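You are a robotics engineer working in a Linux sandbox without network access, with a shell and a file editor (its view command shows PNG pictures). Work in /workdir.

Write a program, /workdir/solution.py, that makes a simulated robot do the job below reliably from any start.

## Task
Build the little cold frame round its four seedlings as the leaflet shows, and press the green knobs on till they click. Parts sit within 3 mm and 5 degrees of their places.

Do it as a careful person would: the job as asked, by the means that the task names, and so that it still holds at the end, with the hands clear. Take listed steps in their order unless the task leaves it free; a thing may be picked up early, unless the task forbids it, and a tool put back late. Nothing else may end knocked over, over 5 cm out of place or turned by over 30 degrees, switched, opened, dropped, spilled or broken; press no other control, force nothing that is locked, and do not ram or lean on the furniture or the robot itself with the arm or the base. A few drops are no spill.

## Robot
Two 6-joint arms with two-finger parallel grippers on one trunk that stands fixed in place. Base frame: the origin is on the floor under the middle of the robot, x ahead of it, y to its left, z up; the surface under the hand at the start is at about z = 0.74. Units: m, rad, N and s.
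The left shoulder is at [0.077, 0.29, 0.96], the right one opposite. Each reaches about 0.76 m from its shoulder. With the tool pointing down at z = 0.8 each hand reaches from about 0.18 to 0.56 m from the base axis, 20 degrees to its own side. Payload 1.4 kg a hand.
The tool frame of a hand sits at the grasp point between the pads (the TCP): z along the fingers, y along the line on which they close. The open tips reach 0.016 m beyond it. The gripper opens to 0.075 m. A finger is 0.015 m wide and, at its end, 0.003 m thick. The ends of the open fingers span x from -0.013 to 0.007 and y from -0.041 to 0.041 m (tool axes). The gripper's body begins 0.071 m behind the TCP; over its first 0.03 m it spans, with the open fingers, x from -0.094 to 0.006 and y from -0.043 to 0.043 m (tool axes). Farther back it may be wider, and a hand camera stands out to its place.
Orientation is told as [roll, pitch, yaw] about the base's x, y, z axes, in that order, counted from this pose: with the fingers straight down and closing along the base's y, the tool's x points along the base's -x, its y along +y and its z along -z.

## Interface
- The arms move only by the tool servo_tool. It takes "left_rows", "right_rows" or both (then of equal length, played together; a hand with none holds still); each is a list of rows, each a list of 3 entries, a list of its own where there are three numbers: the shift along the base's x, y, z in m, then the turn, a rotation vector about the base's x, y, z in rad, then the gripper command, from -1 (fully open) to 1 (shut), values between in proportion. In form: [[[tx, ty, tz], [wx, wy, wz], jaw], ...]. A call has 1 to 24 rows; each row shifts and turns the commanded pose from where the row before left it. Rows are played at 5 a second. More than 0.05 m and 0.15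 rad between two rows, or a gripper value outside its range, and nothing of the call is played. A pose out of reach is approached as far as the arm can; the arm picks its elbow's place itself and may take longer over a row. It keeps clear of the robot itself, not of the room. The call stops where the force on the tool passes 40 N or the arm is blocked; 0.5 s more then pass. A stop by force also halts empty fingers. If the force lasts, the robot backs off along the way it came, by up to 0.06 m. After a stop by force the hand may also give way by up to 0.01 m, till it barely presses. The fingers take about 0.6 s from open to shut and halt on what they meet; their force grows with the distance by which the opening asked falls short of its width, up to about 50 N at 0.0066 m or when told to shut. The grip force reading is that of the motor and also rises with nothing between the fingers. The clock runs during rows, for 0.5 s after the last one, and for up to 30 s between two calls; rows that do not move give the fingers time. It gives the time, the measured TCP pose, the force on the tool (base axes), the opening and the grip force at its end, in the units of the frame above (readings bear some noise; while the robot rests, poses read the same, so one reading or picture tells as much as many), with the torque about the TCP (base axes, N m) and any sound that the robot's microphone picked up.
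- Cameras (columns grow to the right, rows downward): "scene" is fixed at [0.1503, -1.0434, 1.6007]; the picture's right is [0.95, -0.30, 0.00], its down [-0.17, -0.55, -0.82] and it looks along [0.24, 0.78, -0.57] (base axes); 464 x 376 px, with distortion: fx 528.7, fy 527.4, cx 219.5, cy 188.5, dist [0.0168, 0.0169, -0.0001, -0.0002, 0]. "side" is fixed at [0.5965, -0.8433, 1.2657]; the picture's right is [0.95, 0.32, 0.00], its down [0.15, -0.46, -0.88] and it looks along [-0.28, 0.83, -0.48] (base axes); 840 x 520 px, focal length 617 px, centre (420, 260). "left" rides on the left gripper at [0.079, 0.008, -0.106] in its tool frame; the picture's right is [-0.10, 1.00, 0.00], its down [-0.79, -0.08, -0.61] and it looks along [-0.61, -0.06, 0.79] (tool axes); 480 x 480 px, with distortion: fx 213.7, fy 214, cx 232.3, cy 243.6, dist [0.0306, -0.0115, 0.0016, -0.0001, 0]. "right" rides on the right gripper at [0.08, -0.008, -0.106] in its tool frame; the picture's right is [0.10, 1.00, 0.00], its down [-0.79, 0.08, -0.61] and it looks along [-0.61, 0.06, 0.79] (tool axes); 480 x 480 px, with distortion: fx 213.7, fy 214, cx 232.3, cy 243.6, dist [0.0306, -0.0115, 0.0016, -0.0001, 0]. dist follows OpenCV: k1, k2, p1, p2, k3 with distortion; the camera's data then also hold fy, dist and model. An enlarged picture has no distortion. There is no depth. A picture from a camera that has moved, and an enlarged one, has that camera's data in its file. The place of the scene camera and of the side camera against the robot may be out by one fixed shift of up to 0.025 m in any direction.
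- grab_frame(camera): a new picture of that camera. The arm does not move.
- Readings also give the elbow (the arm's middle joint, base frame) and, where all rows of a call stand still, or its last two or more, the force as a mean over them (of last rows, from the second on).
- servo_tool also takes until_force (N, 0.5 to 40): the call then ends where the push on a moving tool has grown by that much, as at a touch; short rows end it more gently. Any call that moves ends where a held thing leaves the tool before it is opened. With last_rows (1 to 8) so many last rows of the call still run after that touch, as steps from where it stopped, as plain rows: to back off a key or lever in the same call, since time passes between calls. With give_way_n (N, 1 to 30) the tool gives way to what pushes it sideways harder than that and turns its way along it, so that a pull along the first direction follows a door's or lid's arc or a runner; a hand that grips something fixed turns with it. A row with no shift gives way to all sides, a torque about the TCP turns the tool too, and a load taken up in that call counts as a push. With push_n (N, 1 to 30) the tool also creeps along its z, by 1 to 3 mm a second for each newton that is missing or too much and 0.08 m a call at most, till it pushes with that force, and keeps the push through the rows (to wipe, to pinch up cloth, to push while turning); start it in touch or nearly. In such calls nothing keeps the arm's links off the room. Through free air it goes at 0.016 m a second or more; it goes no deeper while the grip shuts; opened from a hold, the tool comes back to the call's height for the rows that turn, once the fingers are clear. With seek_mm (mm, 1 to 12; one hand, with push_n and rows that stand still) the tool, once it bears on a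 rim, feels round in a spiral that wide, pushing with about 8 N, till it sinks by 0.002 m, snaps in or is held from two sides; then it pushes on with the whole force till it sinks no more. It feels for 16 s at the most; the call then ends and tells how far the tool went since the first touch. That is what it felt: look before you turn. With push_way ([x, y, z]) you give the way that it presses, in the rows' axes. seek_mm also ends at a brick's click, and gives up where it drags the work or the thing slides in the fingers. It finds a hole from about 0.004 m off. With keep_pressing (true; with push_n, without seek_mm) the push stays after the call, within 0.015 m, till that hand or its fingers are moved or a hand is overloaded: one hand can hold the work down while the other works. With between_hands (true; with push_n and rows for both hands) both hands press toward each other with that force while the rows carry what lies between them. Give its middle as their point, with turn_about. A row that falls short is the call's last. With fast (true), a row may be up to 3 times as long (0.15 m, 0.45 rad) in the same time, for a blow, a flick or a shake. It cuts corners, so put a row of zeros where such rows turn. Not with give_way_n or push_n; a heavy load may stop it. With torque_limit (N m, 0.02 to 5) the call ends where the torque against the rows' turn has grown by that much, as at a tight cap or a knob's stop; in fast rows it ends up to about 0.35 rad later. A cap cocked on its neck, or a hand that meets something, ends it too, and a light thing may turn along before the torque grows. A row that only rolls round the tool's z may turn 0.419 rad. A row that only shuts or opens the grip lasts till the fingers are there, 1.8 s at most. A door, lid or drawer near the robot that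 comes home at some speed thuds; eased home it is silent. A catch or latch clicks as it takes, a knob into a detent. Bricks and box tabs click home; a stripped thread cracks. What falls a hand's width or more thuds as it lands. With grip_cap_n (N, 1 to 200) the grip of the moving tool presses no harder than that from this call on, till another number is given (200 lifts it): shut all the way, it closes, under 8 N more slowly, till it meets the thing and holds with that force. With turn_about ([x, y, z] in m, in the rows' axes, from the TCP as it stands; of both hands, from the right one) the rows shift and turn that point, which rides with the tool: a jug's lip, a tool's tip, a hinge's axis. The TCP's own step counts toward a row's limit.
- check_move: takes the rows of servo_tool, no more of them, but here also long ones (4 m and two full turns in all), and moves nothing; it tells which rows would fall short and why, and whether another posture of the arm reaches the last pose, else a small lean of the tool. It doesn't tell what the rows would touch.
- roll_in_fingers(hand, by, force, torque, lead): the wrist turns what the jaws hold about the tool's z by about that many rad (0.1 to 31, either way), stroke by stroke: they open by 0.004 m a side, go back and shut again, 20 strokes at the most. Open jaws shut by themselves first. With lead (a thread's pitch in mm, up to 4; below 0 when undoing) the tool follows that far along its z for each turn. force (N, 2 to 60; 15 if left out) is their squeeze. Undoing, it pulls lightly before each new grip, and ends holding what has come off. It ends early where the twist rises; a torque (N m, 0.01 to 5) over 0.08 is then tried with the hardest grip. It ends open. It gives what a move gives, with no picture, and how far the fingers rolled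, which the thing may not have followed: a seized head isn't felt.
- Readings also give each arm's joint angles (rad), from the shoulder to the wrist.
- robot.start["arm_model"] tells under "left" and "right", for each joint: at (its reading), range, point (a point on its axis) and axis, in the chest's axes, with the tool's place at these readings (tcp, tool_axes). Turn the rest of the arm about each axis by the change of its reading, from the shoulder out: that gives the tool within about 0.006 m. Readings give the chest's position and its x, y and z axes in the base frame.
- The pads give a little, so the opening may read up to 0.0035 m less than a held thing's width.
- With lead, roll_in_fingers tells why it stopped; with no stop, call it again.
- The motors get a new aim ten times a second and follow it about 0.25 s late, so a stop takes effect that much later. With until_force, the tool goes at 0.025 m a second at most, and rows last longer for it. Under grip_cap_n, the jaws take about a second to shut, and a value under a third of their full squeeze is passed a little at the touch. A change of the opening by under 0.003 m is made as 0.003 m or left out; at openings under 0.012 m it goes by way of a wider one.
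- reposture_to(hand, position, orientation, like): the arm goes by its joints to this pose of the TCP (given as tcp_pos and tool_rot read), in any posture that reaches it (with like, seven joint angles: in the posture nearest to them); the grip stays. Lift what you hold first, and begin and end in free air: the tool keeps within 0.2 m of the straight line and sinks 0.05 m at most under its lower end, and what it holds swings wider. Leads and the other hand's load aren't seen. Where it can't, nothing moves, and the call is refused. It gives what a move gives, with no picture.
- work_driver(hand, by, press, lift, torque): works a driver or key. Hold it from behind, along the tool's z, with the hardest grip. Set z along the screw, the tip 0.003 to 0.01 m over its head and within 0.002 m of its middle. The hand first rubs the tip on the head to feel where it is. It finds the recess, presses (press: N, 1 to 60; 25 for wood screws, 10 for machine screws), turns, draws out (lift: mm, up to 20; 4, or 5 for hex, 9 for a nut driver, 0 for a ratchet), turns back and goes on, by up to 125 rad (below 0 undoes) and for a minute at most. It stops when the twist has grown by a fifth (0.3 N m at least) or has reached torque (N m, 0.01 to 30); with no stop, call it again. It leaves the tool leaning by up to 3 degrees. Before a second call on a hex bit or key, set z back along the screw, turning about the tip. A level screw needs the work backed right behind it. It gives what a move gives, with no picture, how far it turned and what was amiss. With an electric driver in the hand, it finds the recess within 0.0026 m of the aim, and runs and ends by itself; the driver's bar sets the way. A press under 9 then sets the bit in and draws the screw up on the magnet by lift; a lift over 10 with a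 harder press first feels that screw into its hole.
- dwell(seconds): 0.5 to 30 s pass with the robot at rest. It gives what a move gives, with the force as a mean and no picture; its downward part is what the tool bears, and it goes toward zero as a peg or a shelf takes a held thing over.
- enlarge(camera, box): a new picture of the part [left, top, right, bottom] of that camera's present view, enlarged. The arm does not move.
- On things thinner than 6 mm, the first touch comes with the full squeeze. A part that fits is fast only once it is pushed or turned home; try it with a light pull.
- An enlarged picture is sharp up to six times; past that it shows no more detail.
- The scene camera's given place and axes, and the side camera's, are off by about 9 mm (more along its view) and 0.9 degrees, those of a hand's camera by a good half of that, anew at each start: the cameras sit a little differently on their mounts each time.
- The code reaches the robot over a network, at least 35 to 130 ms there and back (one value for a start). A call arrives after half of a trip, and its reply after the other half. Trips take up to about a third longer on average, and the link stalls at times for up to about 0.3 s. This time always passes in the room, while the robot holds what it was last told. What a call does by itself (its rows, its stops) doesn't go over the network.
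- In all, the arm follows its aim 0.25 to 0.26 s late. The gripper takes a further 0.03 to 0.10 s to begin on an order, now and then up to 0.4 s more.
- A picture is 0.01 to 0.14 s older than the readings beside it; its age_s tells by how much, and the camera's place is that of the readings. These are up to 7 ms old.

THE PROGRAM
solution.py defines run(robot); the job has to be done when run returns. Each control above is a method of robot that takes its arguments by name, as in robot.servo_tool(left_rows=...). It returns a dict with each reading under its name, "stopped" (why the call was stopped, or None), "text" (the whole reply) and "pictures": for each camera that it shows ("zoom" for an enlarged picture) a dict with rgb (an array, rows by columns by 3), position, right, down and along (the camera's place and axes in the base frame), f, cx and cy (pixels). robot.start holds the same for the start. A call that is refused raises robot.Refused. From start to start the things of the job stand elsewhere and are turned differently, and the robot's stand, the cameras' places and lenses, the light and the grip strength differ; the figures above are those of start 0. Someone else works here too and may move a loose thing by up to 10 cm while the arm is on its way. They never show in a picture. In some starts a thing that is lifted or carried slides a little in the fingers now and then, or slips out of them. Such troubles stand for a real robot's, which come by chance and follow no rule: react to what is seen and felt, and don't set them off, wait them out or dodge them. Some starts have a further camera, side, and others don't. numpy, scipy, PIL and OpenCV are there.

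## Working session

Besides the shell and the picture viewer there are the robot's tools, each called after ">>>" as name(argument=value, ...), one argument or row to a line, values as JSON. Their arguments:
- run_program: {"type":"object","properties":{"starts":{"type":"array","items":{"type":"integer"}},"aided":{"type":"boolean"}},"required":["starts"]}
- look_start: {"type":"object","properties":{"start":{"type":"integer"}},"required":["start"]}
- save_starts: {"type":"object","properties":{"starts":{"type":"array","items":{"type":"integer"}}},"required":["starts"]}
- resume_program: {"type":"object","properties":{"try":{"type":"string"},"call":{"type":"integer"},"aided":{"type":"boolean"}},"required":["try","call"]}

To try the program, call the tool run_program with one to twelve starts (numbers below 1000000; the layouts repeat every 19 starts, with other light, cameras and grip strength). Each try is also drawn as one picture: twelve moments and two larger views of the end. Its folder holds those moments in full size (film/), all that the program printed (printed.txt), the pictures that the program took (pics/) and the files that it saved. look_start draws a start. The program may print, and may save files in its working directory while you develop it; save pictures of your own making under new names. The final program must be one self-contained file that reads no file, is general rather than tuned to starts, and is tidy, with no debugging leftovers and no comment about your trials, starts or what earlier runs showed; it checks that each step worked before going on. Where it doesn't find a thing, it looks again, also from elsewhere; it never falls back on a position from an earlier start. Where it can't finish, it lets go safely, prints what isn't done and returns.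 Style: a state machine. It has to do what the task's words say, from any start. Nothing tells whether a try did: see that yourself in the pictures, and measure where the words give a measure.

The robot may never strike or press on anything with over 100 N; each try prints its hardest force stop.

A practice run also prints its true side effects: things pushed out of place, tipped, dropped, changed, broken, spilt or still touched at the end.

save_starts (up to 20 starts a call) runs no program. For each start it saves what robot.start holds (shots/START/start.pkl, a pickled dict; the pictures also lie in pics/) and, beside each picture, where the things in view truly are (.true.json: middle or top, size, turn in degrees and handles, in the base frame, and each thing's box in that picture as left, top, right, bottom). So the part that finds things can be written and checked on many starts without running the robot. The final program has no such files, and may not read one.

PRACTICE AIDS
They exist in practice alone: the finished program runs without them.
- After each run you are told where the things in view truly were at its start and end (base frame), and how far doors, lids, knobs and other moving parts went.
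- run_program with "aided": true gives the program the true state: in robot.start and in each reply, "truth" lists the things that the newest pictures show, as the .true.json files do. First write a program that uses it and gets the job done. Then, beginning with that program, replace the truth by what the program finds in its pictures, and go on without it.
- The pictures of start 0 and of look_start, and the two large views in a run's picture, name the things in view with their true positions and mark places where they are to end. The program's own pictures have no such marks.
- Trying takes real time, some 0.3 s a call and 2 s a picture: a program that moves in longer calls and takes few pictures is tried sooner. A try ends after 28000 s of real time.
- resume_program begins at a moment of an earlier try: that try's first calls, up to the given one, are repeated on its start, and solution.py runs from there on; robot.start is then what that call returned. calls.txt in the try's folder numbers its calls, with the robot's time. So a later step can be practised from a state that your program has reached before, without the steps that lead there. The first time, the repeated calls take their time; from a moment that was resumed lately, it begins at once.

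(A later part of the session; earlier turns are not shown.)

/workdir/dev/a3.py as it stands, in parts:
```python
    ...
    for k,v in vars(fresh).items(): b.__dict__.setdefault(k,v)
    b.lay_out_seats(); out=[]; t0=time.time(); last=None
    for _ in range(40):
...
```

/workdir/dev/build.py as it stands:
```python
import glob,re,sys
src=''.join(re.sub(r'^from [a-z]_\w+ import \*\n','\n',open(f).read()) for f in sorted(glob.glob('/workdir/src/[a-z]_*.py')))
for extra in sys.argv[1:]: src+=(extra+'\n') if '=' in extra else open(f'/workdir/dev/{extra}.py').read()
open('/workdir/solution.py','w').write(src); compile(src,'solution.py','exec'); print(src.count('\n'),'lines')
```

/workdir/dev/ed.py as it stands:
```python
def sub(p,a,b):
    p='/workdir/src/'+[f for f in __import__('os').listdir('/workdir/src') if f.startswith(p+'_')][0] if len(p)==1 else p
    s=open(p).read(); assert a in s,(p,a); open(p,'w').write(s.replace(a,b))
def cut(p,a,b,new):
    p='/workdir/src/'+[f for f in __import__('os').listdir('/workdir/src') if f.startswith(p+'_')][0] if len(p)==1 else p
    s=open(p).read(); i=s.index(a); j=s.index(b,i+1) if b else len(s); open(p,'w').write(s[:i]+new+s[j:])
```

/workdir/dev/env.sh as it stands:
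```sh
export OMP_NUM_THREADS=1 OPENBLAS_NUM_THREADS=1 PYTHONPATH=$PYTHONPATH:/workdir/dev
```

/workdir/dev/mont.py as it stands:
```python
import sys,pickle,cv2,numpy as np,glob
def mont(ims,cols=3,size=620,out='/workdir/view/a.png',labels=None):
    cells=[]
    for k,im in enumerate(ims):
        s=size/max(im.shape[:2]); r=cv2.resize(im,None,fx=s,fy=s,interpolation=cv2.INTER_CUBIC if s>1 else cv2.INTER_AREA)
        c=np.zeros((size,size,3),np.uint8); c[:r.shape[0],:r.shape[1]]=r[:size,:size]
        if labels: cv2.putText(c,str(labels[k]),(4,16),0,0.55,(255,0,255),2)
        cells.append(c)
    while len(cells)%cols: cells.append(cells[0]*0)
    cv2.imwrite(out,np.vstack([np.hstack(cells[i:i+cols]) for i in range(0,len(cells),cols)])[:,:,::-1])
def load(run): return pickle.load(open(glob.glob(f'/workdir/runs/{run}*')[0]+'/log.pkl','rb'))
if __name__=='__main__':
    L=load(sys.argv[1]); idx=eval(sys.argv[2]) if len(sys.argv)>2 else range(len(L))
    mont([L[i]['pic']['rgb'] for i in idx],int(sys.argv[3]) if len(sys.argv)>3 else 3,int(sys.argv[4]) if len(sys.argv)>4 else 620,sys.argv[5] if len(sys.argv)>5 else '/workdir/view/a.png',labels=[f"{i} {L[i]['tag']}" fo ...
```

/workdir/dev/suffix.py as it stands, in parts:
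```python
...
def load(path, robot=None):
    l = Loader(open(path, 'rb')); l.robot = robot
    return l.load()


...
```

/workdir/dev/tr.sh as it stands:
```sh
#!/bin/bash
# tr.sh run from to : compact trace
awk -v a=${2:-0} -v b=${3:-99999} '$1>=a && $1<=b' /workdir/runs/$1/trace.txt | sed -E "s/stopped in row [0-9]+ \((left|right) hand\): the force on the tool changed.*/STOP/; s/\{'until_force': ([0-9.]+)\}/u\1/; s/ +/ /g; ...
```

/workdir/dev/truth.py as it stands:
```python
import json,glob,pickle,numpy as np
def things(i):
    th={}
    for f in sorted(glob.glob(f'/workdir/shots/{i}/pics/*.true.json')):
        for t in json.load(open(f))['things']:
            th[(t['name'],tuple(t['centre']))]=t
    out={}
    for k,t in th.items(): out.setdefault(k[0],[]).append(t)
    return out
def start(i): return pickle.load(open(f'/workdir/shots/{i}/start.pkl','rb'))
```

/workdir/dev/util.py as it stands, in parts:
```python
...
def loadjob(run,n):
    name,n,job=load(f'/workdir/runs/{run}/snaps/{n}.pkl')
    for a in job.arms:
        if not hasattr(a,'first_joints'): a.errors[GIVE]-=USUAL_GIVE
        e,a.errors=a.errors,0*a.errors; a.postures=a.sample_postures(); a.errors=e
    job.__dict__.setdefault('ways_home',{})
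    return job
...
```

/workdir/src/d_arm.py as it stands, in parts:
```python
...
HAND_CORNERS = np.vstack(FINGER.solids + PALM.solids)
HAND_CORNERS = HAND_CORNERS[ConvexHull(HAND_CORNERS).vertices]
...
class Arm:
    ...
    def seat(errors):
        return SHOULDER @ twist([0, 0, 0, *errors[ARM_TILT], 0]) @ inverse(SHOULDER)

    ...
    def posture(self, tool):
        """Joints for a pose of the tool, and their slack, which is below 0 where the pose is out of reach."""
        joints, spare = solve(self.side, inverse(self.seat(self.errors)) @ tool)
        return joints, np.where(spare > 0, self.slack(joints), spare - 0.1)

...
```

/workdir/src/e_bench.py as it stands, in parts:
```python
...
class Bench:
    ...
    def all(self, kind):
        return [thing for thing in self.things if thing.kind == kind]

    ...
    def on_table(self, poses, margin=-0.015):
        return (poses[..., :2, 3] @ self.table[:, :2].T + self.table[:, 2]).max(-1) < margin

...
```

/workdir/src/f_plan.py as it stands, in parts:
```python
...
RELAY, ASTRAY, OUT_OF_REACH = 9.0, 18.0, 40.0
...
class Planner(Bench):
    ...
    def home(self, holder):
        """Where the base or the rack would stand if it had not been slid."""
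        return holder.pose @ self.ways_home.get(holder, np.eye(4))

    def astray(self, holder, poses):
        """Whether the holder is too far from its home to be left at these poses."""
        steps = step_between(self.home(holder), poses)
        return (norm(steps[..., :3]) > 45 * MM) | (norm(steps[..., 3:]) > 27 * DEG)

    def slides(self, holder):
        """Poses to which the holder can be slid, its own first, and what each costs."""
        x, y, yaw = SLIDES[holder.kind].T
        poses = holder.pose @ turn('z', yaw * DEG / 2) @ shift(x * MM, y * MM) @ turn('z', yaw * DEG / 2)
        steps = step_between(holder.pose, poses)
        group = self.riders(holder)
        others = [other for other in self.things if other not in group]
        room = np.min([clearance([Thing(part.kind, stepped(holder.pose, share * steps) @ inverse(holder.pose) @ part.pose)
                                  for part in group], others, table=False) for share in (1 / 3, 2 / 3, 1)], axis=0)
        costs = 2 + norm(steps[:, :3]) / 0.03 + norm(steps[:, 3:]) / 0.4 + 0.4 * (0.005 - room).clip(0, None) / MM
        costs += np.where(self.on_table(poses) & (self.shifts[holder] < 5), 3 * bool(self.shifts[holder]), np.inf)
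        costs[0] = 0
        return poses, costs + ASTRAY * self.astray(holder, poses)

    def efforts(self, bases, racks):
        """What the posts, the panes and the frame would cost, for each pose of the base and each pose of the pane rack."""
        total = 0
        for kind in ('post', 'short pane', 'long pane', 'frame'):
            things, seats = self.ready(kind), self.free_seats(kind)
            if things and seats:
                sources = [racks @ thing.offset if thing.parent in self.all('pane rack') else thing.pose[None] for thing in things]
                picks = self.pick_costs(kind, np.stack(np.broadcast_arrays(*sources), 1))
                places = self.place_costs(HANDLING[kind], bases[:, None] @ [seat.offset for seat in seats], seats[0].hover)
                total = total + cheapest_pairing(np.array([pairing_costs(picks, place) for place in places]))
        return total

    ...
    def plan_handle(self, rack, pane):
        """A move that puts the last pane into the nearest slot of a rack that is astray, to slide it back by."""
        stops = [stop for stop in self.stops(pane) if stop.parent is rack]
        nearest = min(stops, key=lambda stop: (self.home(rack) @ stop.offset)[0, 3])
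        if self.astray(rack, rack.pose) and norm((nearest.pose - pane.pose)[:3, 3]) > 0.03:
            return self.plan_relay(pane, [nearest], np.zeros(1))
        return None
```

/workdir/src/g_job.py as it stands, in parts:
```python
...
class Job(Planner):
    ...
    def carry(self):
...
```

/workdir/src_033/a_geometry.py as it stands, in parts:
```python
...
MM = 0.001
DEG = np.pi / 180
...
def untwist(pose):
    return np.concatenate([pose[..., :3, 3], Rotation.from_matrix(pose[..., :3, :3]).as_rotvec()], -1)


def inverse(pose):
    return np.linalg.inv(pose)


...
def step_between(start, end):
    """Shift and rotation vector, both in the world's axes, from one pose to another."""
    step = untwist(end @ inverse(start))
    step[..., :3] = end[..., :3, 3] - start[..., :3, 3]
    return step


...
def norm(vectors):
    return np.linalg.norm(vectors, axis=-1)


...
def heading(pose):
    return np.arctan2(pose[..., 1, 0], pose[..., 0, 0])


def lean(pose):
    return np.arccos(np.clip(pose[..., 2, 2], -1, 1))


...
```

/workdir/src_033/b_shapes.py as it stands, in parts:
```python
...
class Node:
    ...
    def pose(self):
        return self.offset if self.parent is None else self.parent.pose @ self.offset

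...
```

```bash
cd /workdir/dev; . ./env.sh; sed -i "s/b.lay_out_seats(); out/b.lay_out_seats(); b.shifts.clear(); out/" a3.py; (python a3.py 034_start47 034_start53 033_start35 033_start39 > /tmp/a.txt 2>&1 &  python a3.py 033_start{40,44,46} > /tmp/b.txt 2>&1; wait); cat /tmp/a.txt /tmp/b.txt; python build.py suffix "STOP_AFTER=['frame']" "RESUME='/workdir/runs/034_start51/snaps/564.pkl'" "AT='choose'"
```

```text
start47 |pot CLEARl0 r30 r30 r60 l40 |post r50 RELAYr30 l20 r40 r20 |shor [pane 0 0 -25] l20 l20 |long RELAYl20:2.2/0.2 l40 l10 |fram l20 |knob l30 l20 l20 r20 |lid l30 l20 30s
start53 |pot CLEARl0 r40 r30 RELAYr64:2.9/1.6 l20 l40 |post r50 l60 r40 r20 |shor [pane -28 2 -25] l20 l20 |long l20 l30 |fram l20 |knob l20 l20 l20 l0 |lid l20 l20 32s
start35 |pot CLEARl0 r30 r20 r20 r20 |post r50 r40 r10 r20 |shor l40 l20 |long l30 l10 |fram l10 |knob r30 l40 l20 r20 |lid r30 r20 32s
start39 |pot CLEARl30 CLEARl20 l40 r30 r40 r50 |post r50 l40 r20:2.5/0.2 RELAYr30 l40 |shor [pane 0 0 -17] l20 l20 |long l40:1.7/2.9 l20 |fram l20 |knob l30 l20 l20 l20 |lid l20 l20 47s
start40 |pot CLEARl20 CLEARl20 r20 r20 r30 r40 |post r30 r20 r10 r10 |shor l20 l20 |long l20 l10 |fram l0:2.3/0.3 |knob l40 l20 l20 l20 |lid r20 r20 33s
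start44 |pot CLEARr0 l0 r20 r20 r20 |post r50 r20 r20 r20 |shor l40 l20 |long l30 l10 |fram l0:2.0/0.7 |knob l40 r40 r20 l0 |lid r20 r20 32s
start46 |pot CLEARl20 r40 r30 l20 r40 |post r50 l40:1.8/3.3 r20 l40 |shor [pane 0 0 -17] l20 l20 |long l40:0.4/2.1 l30 |fram l20 |knob l20 l20 l20 l0 |lid l20 l30 30s
2412 lines
```

>>> resume_program(
  try="034_start51",
  call=564,
)

```text
start 51: the program ran to its end; ended at 913 s after 238 calls; force stops 0; side effects: none; picture: runs/035_start51/film.png
truly, at the start (base frame, m): frame base middle [0.49, 0.07, 0.751], turned -90.0 degrees; potted seedling middle [0.643, 0.119, 0.776], turned -116.0 degrees; potted seedling middle [0.513, -0.332, 0.776], turned 133.0 degrees; potted seedling middle [0.5, -0.095, 0.776], turned 61.0 degrees; potted seedling middle [0.412, -0.395, 0.776], turned 104.0 degrees; corner post middle [0.599, -0.12, 0.814], turned -175.0 degrees; corner post middle [0.604, -0.176, 0.814], turned 95.0 degrees; corner post middle [0.609, -0.232, 0.814], turned -175.0 degrees; corner post middle [0.614, -0.288, 0.814], turned 95.0 degrees; short pane middle [0.544, 0.353, 0.791], turned -82.0 degrees; short pane middle [0.584, 0.359, 0.791], turned -82.0 degrees; long pane middle [0.623, 0.364, 0.791], turned -82.0 degrees; long pane middle [0.663, 0.37, 0.791], turned -82.0 degrees; top frame middle [0.409, 0.366, 0.748], turned -91.0 degrees; frame lid middle [0.359, -0.125, 0.755], turned -82.0 degrees; frame lid middle [0.383, -0.25, 0.755], turned -142.0 degrees
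truly, at the end (base frame, m): frame base middle [0.469, 0.071, 0.751], turned -82.0 degrees; potted seedling middle [0.493, 0.117, 0.788], turned 177.0 degrees; potted seedling middle [0.444, 0.024, 0.788], turned 141.0 degrees; potted seedling middle [0.433, 0.108, 0.788], turned 99.0 degrees; potted seedling middle [0.506, 0.034, 0.788], turned -157.0 degrees; corner post middle [0.52, 0.174, 0.814], turned -172.0 degrees; corner post middle [0.418, -0.032, 0.814], turned 7.0 degrees; corner post middle [0.391, 0.156, 0.814], turned -82.0 degrees; corner post middle [0.547, -0.014, 0.814], turned 97.0 degrees; short pane middle [0.482, -0.023, 0.807], turned 8.0 degrees; short pane middle [0.456, 0.165, 0.807], turned 8.0 degrees; long pane middle [0.405, 0.062, 0.807], turned -82.0 degrees; long pane middle [0.534, 0.08, 0.807], turned -82.0 degrees; top frame middle [0.469, 0.071, 0.862], turned -82.0 degrees; frame lid middle [0.359, -0.125, 0.755], turned -82.0 degrees; frame lid middle [0.383, -0.25, 0.755], turned -142.0 degrees
done {'pot': 4, 'post': 4, 'short pane': 2, 'long pane': 2, 'frame': 1, 'knob': 0, 'lid': 0} real 461 cpu 90
```

```bash
cd /workdir/dev; . ./env.sh; grep "STATE grasp\|check_rack\|STATE slide" /workdir/runs/035_start51/trace.txt | cut -c1-150; cat > t1.py <<'E'
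from util import *
fs=sorted(glob.glob('/workdir/runs/035_start51/snaps/*.pkl'),key=lambda p:int(os.path.basename(p)[:-4]))
for f in fs:
    name,n,job=load(f)
    if name in('grasp','choose'):
        rack,=job.all('pane rack'); print(n,name,(rack.pose[:2,3]*1000).round(),round(heading(rack.pose)/DEG),(step_between(job.home(rack),rack.pose)*[1000,1000,1000,57.3,57.3,57.3]).round(1))
E
python t1.py
```

```text
 564    0.0 STATE grasp left short pane [541.56 353.34 745.73] to [601. 362. 740.] tilt 20
 571  619.3 STATE slide
 576  629.0   fit 3 check_rack pane rack [0.91] pane  5.1/3.0
 576  629.0   fit 4 check_rack pane rack [0.91] pane  0.0/0.0
 576  629.0   fit 5 check_rack short pane [0.37] short 1.2/4.3
 576  629.0   fit 6 check_rack short pane [0.56] short 0.2/2.2
 576  629.0   fit 7 check_rack long pane [0.63] long  1.4/2.8
 576  629.0   fit 8 check_rack long pane [0.64] long  1.1/2.6
 576  629.0 STATE grasp left short pane [566.78 313.73 746.71] to [481. -23. 762.] tilt 40
 619  684.8 STATE grasp left short pane [586.86 348.45 746.61] to [454. 165. 762.] tilt 20
 648  728.0 STATE grasp left long pane [631.28 412.93 746.54] to [532.  79. 762.] tilt 40
 706  805.2 STATE grasp left long pane [609.83 380.69 746.35] to [588. 355. 741.] tilt 40
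 722  821.7 STATE slide
 727  829.3   fit 46 check_rack pane rack [0.81] pane  3.3/1.1
 727  829.3   fit 47 check_rack pane rack [0.81] pane  0.0/0.0
 727  829.3   fit 48 check_rack long pane [0.77] long  2.0/1.1
 727  829.3 STATE grasp left long pane [609.8  366.59 746.29] to [403.  62. 762.] tilt 30
 765  872.7 STATE grasp left frame [408.18 365.19 740.  ] to [467.  71. 854.] tilt 20
564 grasp [601. 362.] -82 [ 0.  0.  0.  0.  0. -0.]
576 grasp [598. 366.] -32 [-2.   5.6  0.7  0.   0.  50. ]
619 grasp [598. 366.] -32 [-2.   5.6  0.7  0.   0.  50. ]
648 grasp [599. 363.] -32 [-2.   5.6  0.7  0.   0.  50. ]
706 grasp [598. 364.] -32 [-2.   5.6  0.7  0.   0.  50. ]
727 grasp [592. 357.] -56 [-7.5 -2.6  0.4  0.   0.  26.5]
765 grasp [592. 358.] -56 [-7.5 -2.6  0.4  0.   0.  26.5]
802 choose [592. 358.] -56 [-7.5 -2.6  0.4  0.   0.  26.5]
```

View /workdir/runs/035_start51/film.png

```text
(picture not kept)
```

```bash
cd /workdir/dev; . ./env.sh; python - <<'E'
from ed import *
cut('f','    def astray(self','    def slides(','''    def stray(self, holder, poses):
        """How far the poses are from the holder's home, in place and in turn, as shares of how far it may be left."""
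        steps = step_between(self.home(holder), poses)
        return np.stack([norm(steps[..., :3]) / (45 * MM), norm(steps[..., 3:]) / (27 * DEG)])

''')
cut('f','        costs = 2 + norm(steps[:, :3]) / 0.03','    def efforts(','''        stray = self.stray(holder, poses)
        costs = 2 + 1.35 * stray.sum(0) + 0.4 * (0.005 - room).clip(0, None) / MM
        costs += np.where(self.on_table(poses) & (self.shifts[holder] < 5), 3 * bool(self.shifts[holder]), np.inf)
        costs[0] = 0
        return poses, costs + ASTRAY * (stray.max(0) > 1)

''')
sub('f',"if self.astray(rack, rack.pose) and","if self.stray(rack, rack.pose).max() > 1 and")
E
python a3.py 034_start51; for s in 47 48 49 50 52; do echo == $s; grep -n "TROUBLE\|seek\|test:" /workdir/runs/034_start$s/trace.txt | cut -c1-170 | head -7; done
```

```text
start51 |pot [base -41 -9 25] CLEARl30 r30 r30 r20 l40 |post RELAYr40 r20 RELAYr40 l40 r50 r30 |shor [pane 0 0 52] l50 l20 |long l40 [pane -21 -19 -25] l30 |fram l20 |knob r40 l10 r20 l20 |lid l20 r30 41s
== 47
153: 181  259.3 TROUBLE the pot is not where it should be
165: 192  269.0 TROUBLE the pot is not where it should be
186: 225  314.0   fit 64 seek pot [0.04 0.8 ] base 0.2/0.4 hand 1.7/0.3 hand 0.9/0.3 pot 1.1/0.2
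191: 229  322.3   seek pot True [429.61 167.06 777.07] lean 81 True
323: 359  487.2     r 17 rows {} at [500.1, 155.4, 974.4] F [0.0, 0.4, -0.3] w 0.0 g 36.2 test: the held thing left the tool 
324: 359  487.2 TROUBLE the right arm was stopped on its way: test: the held thing left the tool
357: 400  547.5   fit 134 seek post [0.05 0.82 0.8  0.88 0.  ] post  0.9/0.2 hand 1.4/0.1 hand 1.1/0.1 post 0.4/0.7
== 48
85: 110  177.5 TROUBLE the knob is not where it should be
110: 143  226.9   seek knob True [571.62  68.58 740.  ] lean 0 False
282: 315  441.4     r 18 rows {} at [495.2, 202.5, 989.9] F [0.2, 0.0, 0.5] w 0.0 g 36.7 test: the held thing left the tool 
283: 315  441.4 TROUBLE the right arm was stopped on its way: test: the held thing left the tool
316: 356  501.1   fit 117 seek post [0.08 0.81 0.36 0.86 0.85] post  1.7/0.3 hand 1.9/0.5 hand 2.0/0.3 post 2.2/2.9
325: 372  541.7   seek post False [ 560.75 -121.8   759.75] lean 1 True
326: 372  541.7 TROUBLE a post is not to be found
== 49
588: 612  809.3     l 16 rows {} at [396.1, 372.0, 855.6] F [0.1, -0.1, 0.0] w 0.0 g 41.3 test: the held thing left the tool 
589: 612  809.3 TROUBLE the left arm was stopped on its way: test: the held thing left the tool
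600: 641  861.6   seek frame True [346.13 394.3  740.  ] lean 0 False
643: 684  923.2     l 12 rows {} at [394.4, -45.4, 901.8] F [-0.8, -0.7, -0.6] w 0.0 g 43.1 test: the held thing left the tool 
644: 684  923.2 TROUBLE the left arm was stopped on its way: test: the held thing left the tool
657: 718  974.6   seek knob True [ 420.31 -100.87  749.28] lean 84 False
670: 729 1006.6 TROUBLE the knob can not be brought to its place as it is held
== 50
8:  40   68.6 TROUBLE the arms are not calibrated
305: 360  462.1     r 15 rows {} at [358.2, 111.0, 953.9] F [2.0, 0.8, 0.1] w 0.0 g 40.0 test: the held thing left the tool 
306: 360  462.1 TROUBLE the right arm was stopped on its way: test: the held thing left the tool
333: 395  512.1   fit 103 seek post [0.21 0.87 0.78] post  1.3/0.0 hand 2.1/0.3 hand 0.8/0.4 post 4.1/0.8
336: 399  523.4   seek post True [393.83 226.71 762.19] lean 86 False
408: 474  605.3 TROUBLE the left arm finds no place to look from
453: 529  686.7 TROUBLE the grooves of a post face another way than they seemed to
== 52
360: 396  458.3     r 13 rows {} at [440.0, -14.2, 894.2] F [-0.3, -0.3, -0.1] w 0.0 g 38.3 test: the held thing left the tool 
361: 396  458.3 TROUBLE the right arm was stopped on its way: test: the held thing left the tool
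385: 433  513.4   fit 116 seek post [0.14 0.89] post  1.3/0.1 hand 1.1/0.6 hand 1.5/0.4 post 0.2/0.8
388: 437  524.5   seek post True [472.78 -37.33 751.14] lean 82 False
390: 437  524.5 TROUBLE no grasp gets the fallen post up
404: 465  569.5 TROUBLE no grasp gets the fallen post up
418: 497  616.1 TROUBLE no grasp gets the fallen post up
```

```bash
cd /workdir; sed -n 108,302p src/b_shapes.py
```

```text
        normals, offsets = self.planes[..., :3], self.planes[..., 3] - margin
        height = np.einsum('nk,spk->nsp', points, normals) + offsets
        rate = normals @ eye + offsets - height
        crossing = -height / np.where(rate == 0, 1e-12, rate)
        enter = np.where(rate < 0, crossing, 0).max(-1).clip(0, None)
        leave = np.where(rate >= 0, crossing, 1).min(-1).clip(None, 1)
        return (enter < leave).any(-1)


CORNERS = [(95, 65), (-95, 65), (-95, -65), (95, -65)]
WELLS = [(42, 30), (-42, 30), (-42, -30), (42, -30)]
POST_HOLES = [-84, -28, 28, 84]
PANE_SLOTS = [-60, -20, 20, 60]
BOARD, POST_HEIGHT, PEG_TOP, TENON, FRAME_HEIGHT, PANE_HEIGHT = 22.0, 92.0, 119.0, 15.0, 16.0, 91.0
WELL_DEPTH, SLOT_FLOOR, SLOT_TOP, LEDGE = 10.0, 6.0, 24.0, 10.3


def border(half_x, half_y, z):
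    return outline(oblong(half_x, half_y, z), spacing=25)[:, :3] / MM


def base_shape():
    """The origin is in the middle of the top face."""
    edges = [outline(oblong(115, 85, 0), PINE)]
    edges += [outline(oblong(7.3, 7.3, 0, x, y)[::-1], PINE, 2.5) for x, y in CORNERS]
    edges += [circle(19.4, 0, x, y) for x, y in WELLS]
    marks = [('pine', 1, border(105, 75, 0)), ('pine', -1, border(130, 100, 0))]
    return Shape([block(115, 85, (-BOARD, 0))], edges, marks=marks, spacing=15)


def pot_shape():
    edges = [circle(23, 46, count=36), circle(20.9, 46, count=36), circle(17, 0, count=36)]
    marks = [('leaf', 1, ring(4, 62, count=4)), ('dark', 0.5, ring(12, 41, count=6)), ('dark', 0.3, ring(8, 14, count=4))]
    solids = [drum((0, 17), (46, 23)), drum((52, 3), (62, 17), (72, 10))]
    return Shape(solids, edges, cones=[(0, 17, 46, 23)], marks=marks, symmetry=0, spacing=8)


def post_shape():
    """The origin is at the shoulder; the grooves face +x and +y."""
    section = np.array([(-11, -11), (11, -11), (11, -2.65), (6, -2.65), (6, 2.65), (11, 2.65), (11, 11),
                        (2.65, 11), (2.65, 6), (-2.65, 6), (-2.65, 11), (-11, 11)])
    foot = np.c_[section, np.zeros(12)]
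    edges = [outline(foot + (0, 0, POST_HEIGHT), ANY, 2), uprights(foot[[0, 1, 2, 5, 6, 7, 10, 11]], POST_HEIGHT, 6)]
    edges += [line(foot[k], foot[(k + 1) % 12], ANY, 2) for k in (0, 1, 5, 6, 10, 11)]
    edges += [outline(oblong(7, 7, 2 - TENON), ANY, 2), uprights(oblong(7, 7, 2 - TENON), TENON - 2, 2)]
    solids = [block(11, 11, (0, POST_HEIGHT)), block(7, 7, (2 - TENON, 0)),
              drum((POST_HEIGHT, 4), (PEG_TOP - 2, 4), (PEG_TOP, 2))]
    marks = [('pale', 1, grid([-6], [0], range(8, 92, 15))), ('pale', -0.6, grid([0], (-28, 28), range(8, 92, 25))),
             ('pale', -0.3, grid([0], [0], (-18, 112)))]
    return Shape(solids, edges, [(POST_HEIGHT, 4, PEG_TOP - 2, 4)], marks=marks, symmetry=2 * np.pi, spacing=7)


def pane_shape(length):
    """The origin is in the middle of the lower edge, which runs along x. Only the two strips and the ribs are opaque."""
    strips, ribs = [(3, 9), (83, 89)], np.linspace(-1, 1, round(length / 10)) * (length / 2 - 3)
    edges = [uprights(oblong(0.35, 1.7, 10, x), 72, 18) for x in ribs]
    for low, high in strips:
        for z in (low, high):
            corners = oblong(length / 2, 2.1, z)
            edges += [line(corners[k], corners[(k + 1) % 4], ANY, 1.2 if k % 2 else 6) for k in range(4)]
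        edges.append(uprights(oblong(length / 2, 2.1, low), high - low, 2))
    shape = Shape([block(length / 2, 2.1, (0, PANE_HEIGHT))], edges, spacing=8)
    shape.opaque = Shape([block(length / 2, 2.1, strip) for strip in strips]
                         + [block((x - 0.35, x + 0.35), 1.7, (9, 83)) for x in ribs])
    return shape


def frame_shape():
    edges = [outline(oblong(110, 80, FRAME_HEIGHT), PALE), outline(oblong(110, 80, 0), ANY, 6), uprights(oblong(110, 80, 0), FRAME_HEIGHT, 2)]
    edges += [circle(4.6, FRAME_HEIGHT, x, y, BLACK, 12) for x, y in CORNERS]
    edges += [outline(oblong(36.5, 52, FRAME_HEIGHT, x)) for x in (-44.5, 44.5)]
    rails = [(110, (-80, -52)), (110, (52, 80)), ((-110, -81), 52), ((81, 110), 52), (8, 52)]
    solids = [block(x, y, (0, FRAME_HEIGHT)) for x, y in rails]
    solids += [block(x, y, (0, 10.3)) for x, y in [(81, (-52, -47)), (81, (47, 52)), ((-81, -76), 47), ((76, 81), 47), (13, 47)]]
    marks = [('pale', 1, np.vstack([border(100, 70, 16), grid([0], (-30, 0, 30), [16])])),
             ('pale', -0.5, border(126, 96, 8)), ('pale', -0.5, grid((-45, 45), (-20, 0, 20), [5]))]
    return Shape(solids, edges, marks=marks, spacing=12)


def knob_shape():
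    head = [(9, 9), (12, 10.4), (16, 11), (20.3, 10), (24, 6.4), (25, 0.5)]
    marks = [('knob', 1, np.vstack([ring(4, 16, count=4), [(0, 0, 8)]])), ('knob', -1, ring(24, 14, count=8))]
    return Shape([drum((0, 9), (9, 9)), drum(*head)], [circle(9, 0, count=36)], [(0, 9, 9, 9)], [(head, GREEN)], marks, symmetry=0, spacing=6)


def lid_shape():
    edges = [outline(oblong(35.5, 51, 4), PALE, 3), outline(oblong(29.2, 44.7, 4)[::-1], PALE, 3)]
    marks = [('pale', 1, border(31, 46.5, 4)), ('pale', -0.7, border(44, 60, 2)), ('pale', -0.3, [(0, 0, 26)])]
    solids = [block(35.5, 51, (0, 4)), drum((4, 5), (20, 5)), drum((20, 8), (25, 10), (31, 6))]
    return Shape(solids, edges, marks=marks)


def post_rack_shape():
    """The posts stand in a row along y."""
    edges = [outline(oblong(28, 110, BOARD)), outline(oblong(28, 110, 0), BLACK)]
    marks = [('pale', 1, grid([0], POST_HOLES, (45, 75, 105))), ('dark', 0.7, border(21, 103, BOARD)),
             ('pale', -0.3, grid([0], (-120, -56, 0, 56, 120), [105]))]
    return Shape([block(28, 110, (0, BOARD))], edges, marks=marks, spacing=15)


def pane_rack_shape():
    """The slots run along x; the long panes stand toward +y."""
    edges = [outline(oblong(55, 75, SLOT_TOP)), outline(oblong(55, 75, 0), BLACK), uprights(oblong(55, 75, 0), SLOT_TOP)]
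    edges += [line((-55, y + side, SLOT_TOP), (55, y + side, SLOT_TOP), ANY, 8) for y in PANE_SLOTS for side in (-2.65, 2.65)]
    panes = np.vstack([grid(np.linspace(-1, 1, 4) * (80 if y > 0 else 50), [y], (30, 90)) for y in PANE_SLOTS])
    marks = [('pale', 1, panes), ('pale', -0.7, np.vstack([border(105, 85, 90), grid((-80, 80), [-55], (30, 90))])),
             ('dark', 0.3, border(50, 70, 12))]
    return Shape([block(55, 75, (0, SLOT_TOP))], edges, marks=marks, symmetry=2 * np.pi, spacing=15)


def leaflet_shape():
    """The origin is in the middle of the lower edge; the sheet leans back toward +x."""
    def on_sheet(points):
        return carry(turn('y', -60 * DEG), np.array(points, float))

    sheet = on_sheet(oblong(148, 208, 0, x=148))
    marks = [('pale', 1, on_sheet(grid((20, 60, 130), (-195, -100, 0, 100, 195), [0]))),
             ('pale', -0.5, grid((-25, -10), (-180, -90, 0, 90, 180), [0])),
             ('pale', -0.3, on_sheet(grid((10, 30), (-235, 235), [0])))]
    return Shape([np.vstack([sheet, oblong(90, 208, 0, x=90)])], [outline(sheet, ANY, 10)], marks=marks,
                 symmetry=2 * np.pi, spacing=60)


SHAPES = {'base': base_shape(), 'pot': pot_shape(), 'post': post_shape(), 'long pane': pane_shape(177),
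          'short pane': pane_shape(117), 'frame': frame_shape(), 'knob': knob_shape(), 'lid': lid_shape(),
          'post rack': post_rack_shape(), 'pane rack': pane_rack_shape(), 'leaflet': leaflet_shape()}


def resting(kind, tilt):
    """The part leaning by so many degrees, with its middle over the origin and its lowest point at height 0."""
    pose, shape = turn('y', tilt * DEG), SHAPES[kind]
    return shift(*-carry(pose, shape.centre[None])[0, :2], -carry(pose, shape.skin)[:, 2].min()) @ pose


# The ways in which a kind of part can rest on the table. A knob stays on any side of its round head.
STANDING, LEANING = np.eye(4), 8 * DEG
RESTS = {'pot': [STANDING, resting('pot', 82.6)], 'post': [resting('post', 90)], 'frame': [STANDING], 'lid': [STANDING],
         'knob': [STANDING] + [resting('knob', tilt) for tilt in (83, 110, 140, 170)]}


class Node:
    """Has a pose, and may ride on a parent node at an offset."""

    def __init__(self, offset, parent=None):
        self.offset, self.parent = offset, parent

    @property
    def pose(self):
        return self.offset if self.parent is None else self.parent.pose @ self.offset

    def ride(self, parent):
        self.offset, self.parent = self.pose if parent is None else inverse(parent.pose) @ self.pose, parent

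    def rides_on(self, node):
        return self is node or (self.parent is not None and self.parent.rides_on(node))


class Thing(Node):
    def __init__(self, kind, offset, parent=None, shape=None):
        super().__init__(offset, parent)
        self.kind, self.shape = kind, shape or SHAPES[kind]

    def middle(self):
        return carry(self.pose, self.shape.centre[None])[0]

    def mark(self):
        """The middle of its first colour mark."""
        return carry(self.pose, self.shape.marks[0][2]).mean(0)

    def leans(self):
        return lean(self.pose) > LEANING

    def corners(self):
        return carry(self.pose, np.vstack(self.shape.solids))

    def hides(self, points, eye):
        inward = inverse(self.pose)
        return self.shape.opaque.hides(carry(inward, points), carry(inward, eye[None])[0], 0.5 * MM)


def clearance(movers, things, table=True, enough=0.04):
    """For each of the movers' stacked poses the least distance from the table and the things, exact up to enough."""
    least, boxes = enough, [(thing, thing.corners().min(0) - enough, thing.corners().max(0) + enough) for thing in things]
    for mover in movers:
        poses = mover.pose.reshape(-1, 4, 4)
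        points = poses[:, :3, :3] @ mover.shape.skin.T + poses[:, :3, 3:]
        lows, highs = points.min(2), points.max(2)
        least = np.minimum(least, lows[:, 2] - TABLE * table)
        for thing, low, high in boxes:
            close = np.flatnonzero(((highs > low) & (lows < high)).all(1))
            if len(close):
                rows, columns = np.nonzero(((points[close] > low[:, None]) & (points[close] < high[:, None])).all(1))
                inside = carry(inverse(thing.pose), points[close[rows], :, columns])
                np.minimum.at(least, close[rows], thing.shape.distance(inside))
    return least
```

```bash
cd /workdir/dev; . ./env.sh; W=160 bash tr.sh 034_start49 714 740; cat > t1.py <<'E'
from util import *
job=loadjob('034_start49',729); arm,t,g,seat=job.move
print('grasp',(untwist(g)*[1000,1000,1000,57,57,57]).round(1),'off',(untwist(t.offset@g)*[1000,1000,1000,57,57,57]).round(1), lean(seat.pose)/DEG, lean(job.origin.pose)/DEG)
for s in (seat,job.origin):
    tool=s.pose@inverse(t.offset); print(carry(tool,HAND_CORNERS)[:,2].min(), carry(s.pose@g,HAND_CORNERS)[:,2].min(), arm.posture(tool)[1],arm.posture(s.pose@g)[1])
E
python t1.py
```

```text
714 JUMP 177 find_again base [0.63] 0.7/0.1 [402.06 144.97 762. ] [0. 0. 1.]
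714 JUMP 178 find_again post rack [0.65] 0.3/0.1 [ 497.66 -176.97 740.11] [0. 0. 1.]
714 JUMP 179 find_again pane rack [0.67] 0.0/0.2 [548.42 384.65 740.42] [0. 0. 1.]
714 green [ 405. -100. 750.] 2.91
718 green [ 405. -100. 750.] 6.08
718 JUMP 180 examine knob [0.73] 169.5/179.2 [ 420.16 -100.86 745.85] [-0.99 0.02 0.11]
718 fit 181 examine knob [0.73] hand 0.2/0.0 hand 0.2/0.0 knob 0.2/0.3
718 seek knob True [ 420.31 -100.87 749.28] lean 84 False
718 STATE choose
718 STATE grasp left knob [ 420.31 -100.87 749.28] to [309. 411. 749.] tilt 50
721 fit 182 sight knob [0.68] hand 1.6/0.1 knob 2.0/2.1
721 JUMP 183 sight knob [0.67] 0.1/3.2 [ 422.02 -101.71 748.28] [-0.99 0.01 0.1 ]
722 l 4 rows u12 at [402.5, -98.3, 762.7] F [0.9, -0.6, -0.1] w 31.9 g 0.0 
723 l 1 rows u12 at [403.5, -95.9, 760.2] F [-0.5, -1.6, 4.4] w 31.9 g 0.2 
724 l 1 rows u12 at [403.2, -96.0, 759.8] F [-1.1, 0.8, 1.3] w 31.9 g 0.0 
725 l 1 rows u12 at [402.8, -97.3, 760.1] F [0.0, 2.2, 0.6] w 31.9 g 0.1 
726 fit 184 sight knob [0.68] hand 0.6/0.1 knob 0.4/2.2
727 l 1 rows {'grip_cap_n': 200} at [402.8, -96.9, 759.4] F [-1.3, 1.7, 0.0] w 20.0 g 56.3 
728 STATE carry
729 fit 185 carry knob [0.69] knob 1.0/0.5
729 TROUBLE the knob can not be brought to its place as it is held
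729 STATE recover
730 l 1 rows {} at [400.9, -95.6, 825.6] F [0.3, -0.1, -0.4] w 20.0 g 56.5 
731 STATE give_up
732 l 3 rows u6 at [400.4, -95.4, 765.1] F [0.6, 0.4, 0.6] w 20.0 g 55.8 
733 l 1 rows {} at [400.4, -95.9, 764.0] F [-1.0, 2.2, 0.4] w 38.0 g 0.1 
734 STATE finish
grasp [ -6.8   0.   24.3 162.3  -0.   75.7] off [-0.2 -0.3 -1.9 -1.3 -0.3  1.3] 83.0 84.5288689273736
0.7395825960123545 0.7414035682292194 0.6071637457640864 0.593536159421779
0.7384721152703633 0.7402363419229963 0.45380715010273726 0.43653609494510587
```

```bash
cd /workdir/dev; . ./env.sh; ls /workdir/runs/034_start47/film; python - <<'E'
import cv2,glob,numpy as np
ims=[]
for s in (47,48,50,52):
    f=sorted(glob.glob(f'/workdir/runs/034_start{s}/film/*'))
    im=cv2.imread(f[11]); print(im.shape); ims.append(cv2.resize(im,None,fx=1.5,fy=1.5,interpolation=cv2.INTER_CUBIC))
cv2.imwrite('/workdir/view/a.png',np.vstack([np.hstack(ims[:2]),np.hstack(ims[2:])]))
E
```

```text
00_0s.png
01_36s.png
02_68s.png
03_117s.png
04_152s.png
05_232s.png
06_290s.png
07_425s.png
08_531s.png
09_733s.png
10_861s.png
11_998s.png
(400, 640, 3)
(400, 640, 3)
(400, 640, 3)
(400, 640, 3)
```

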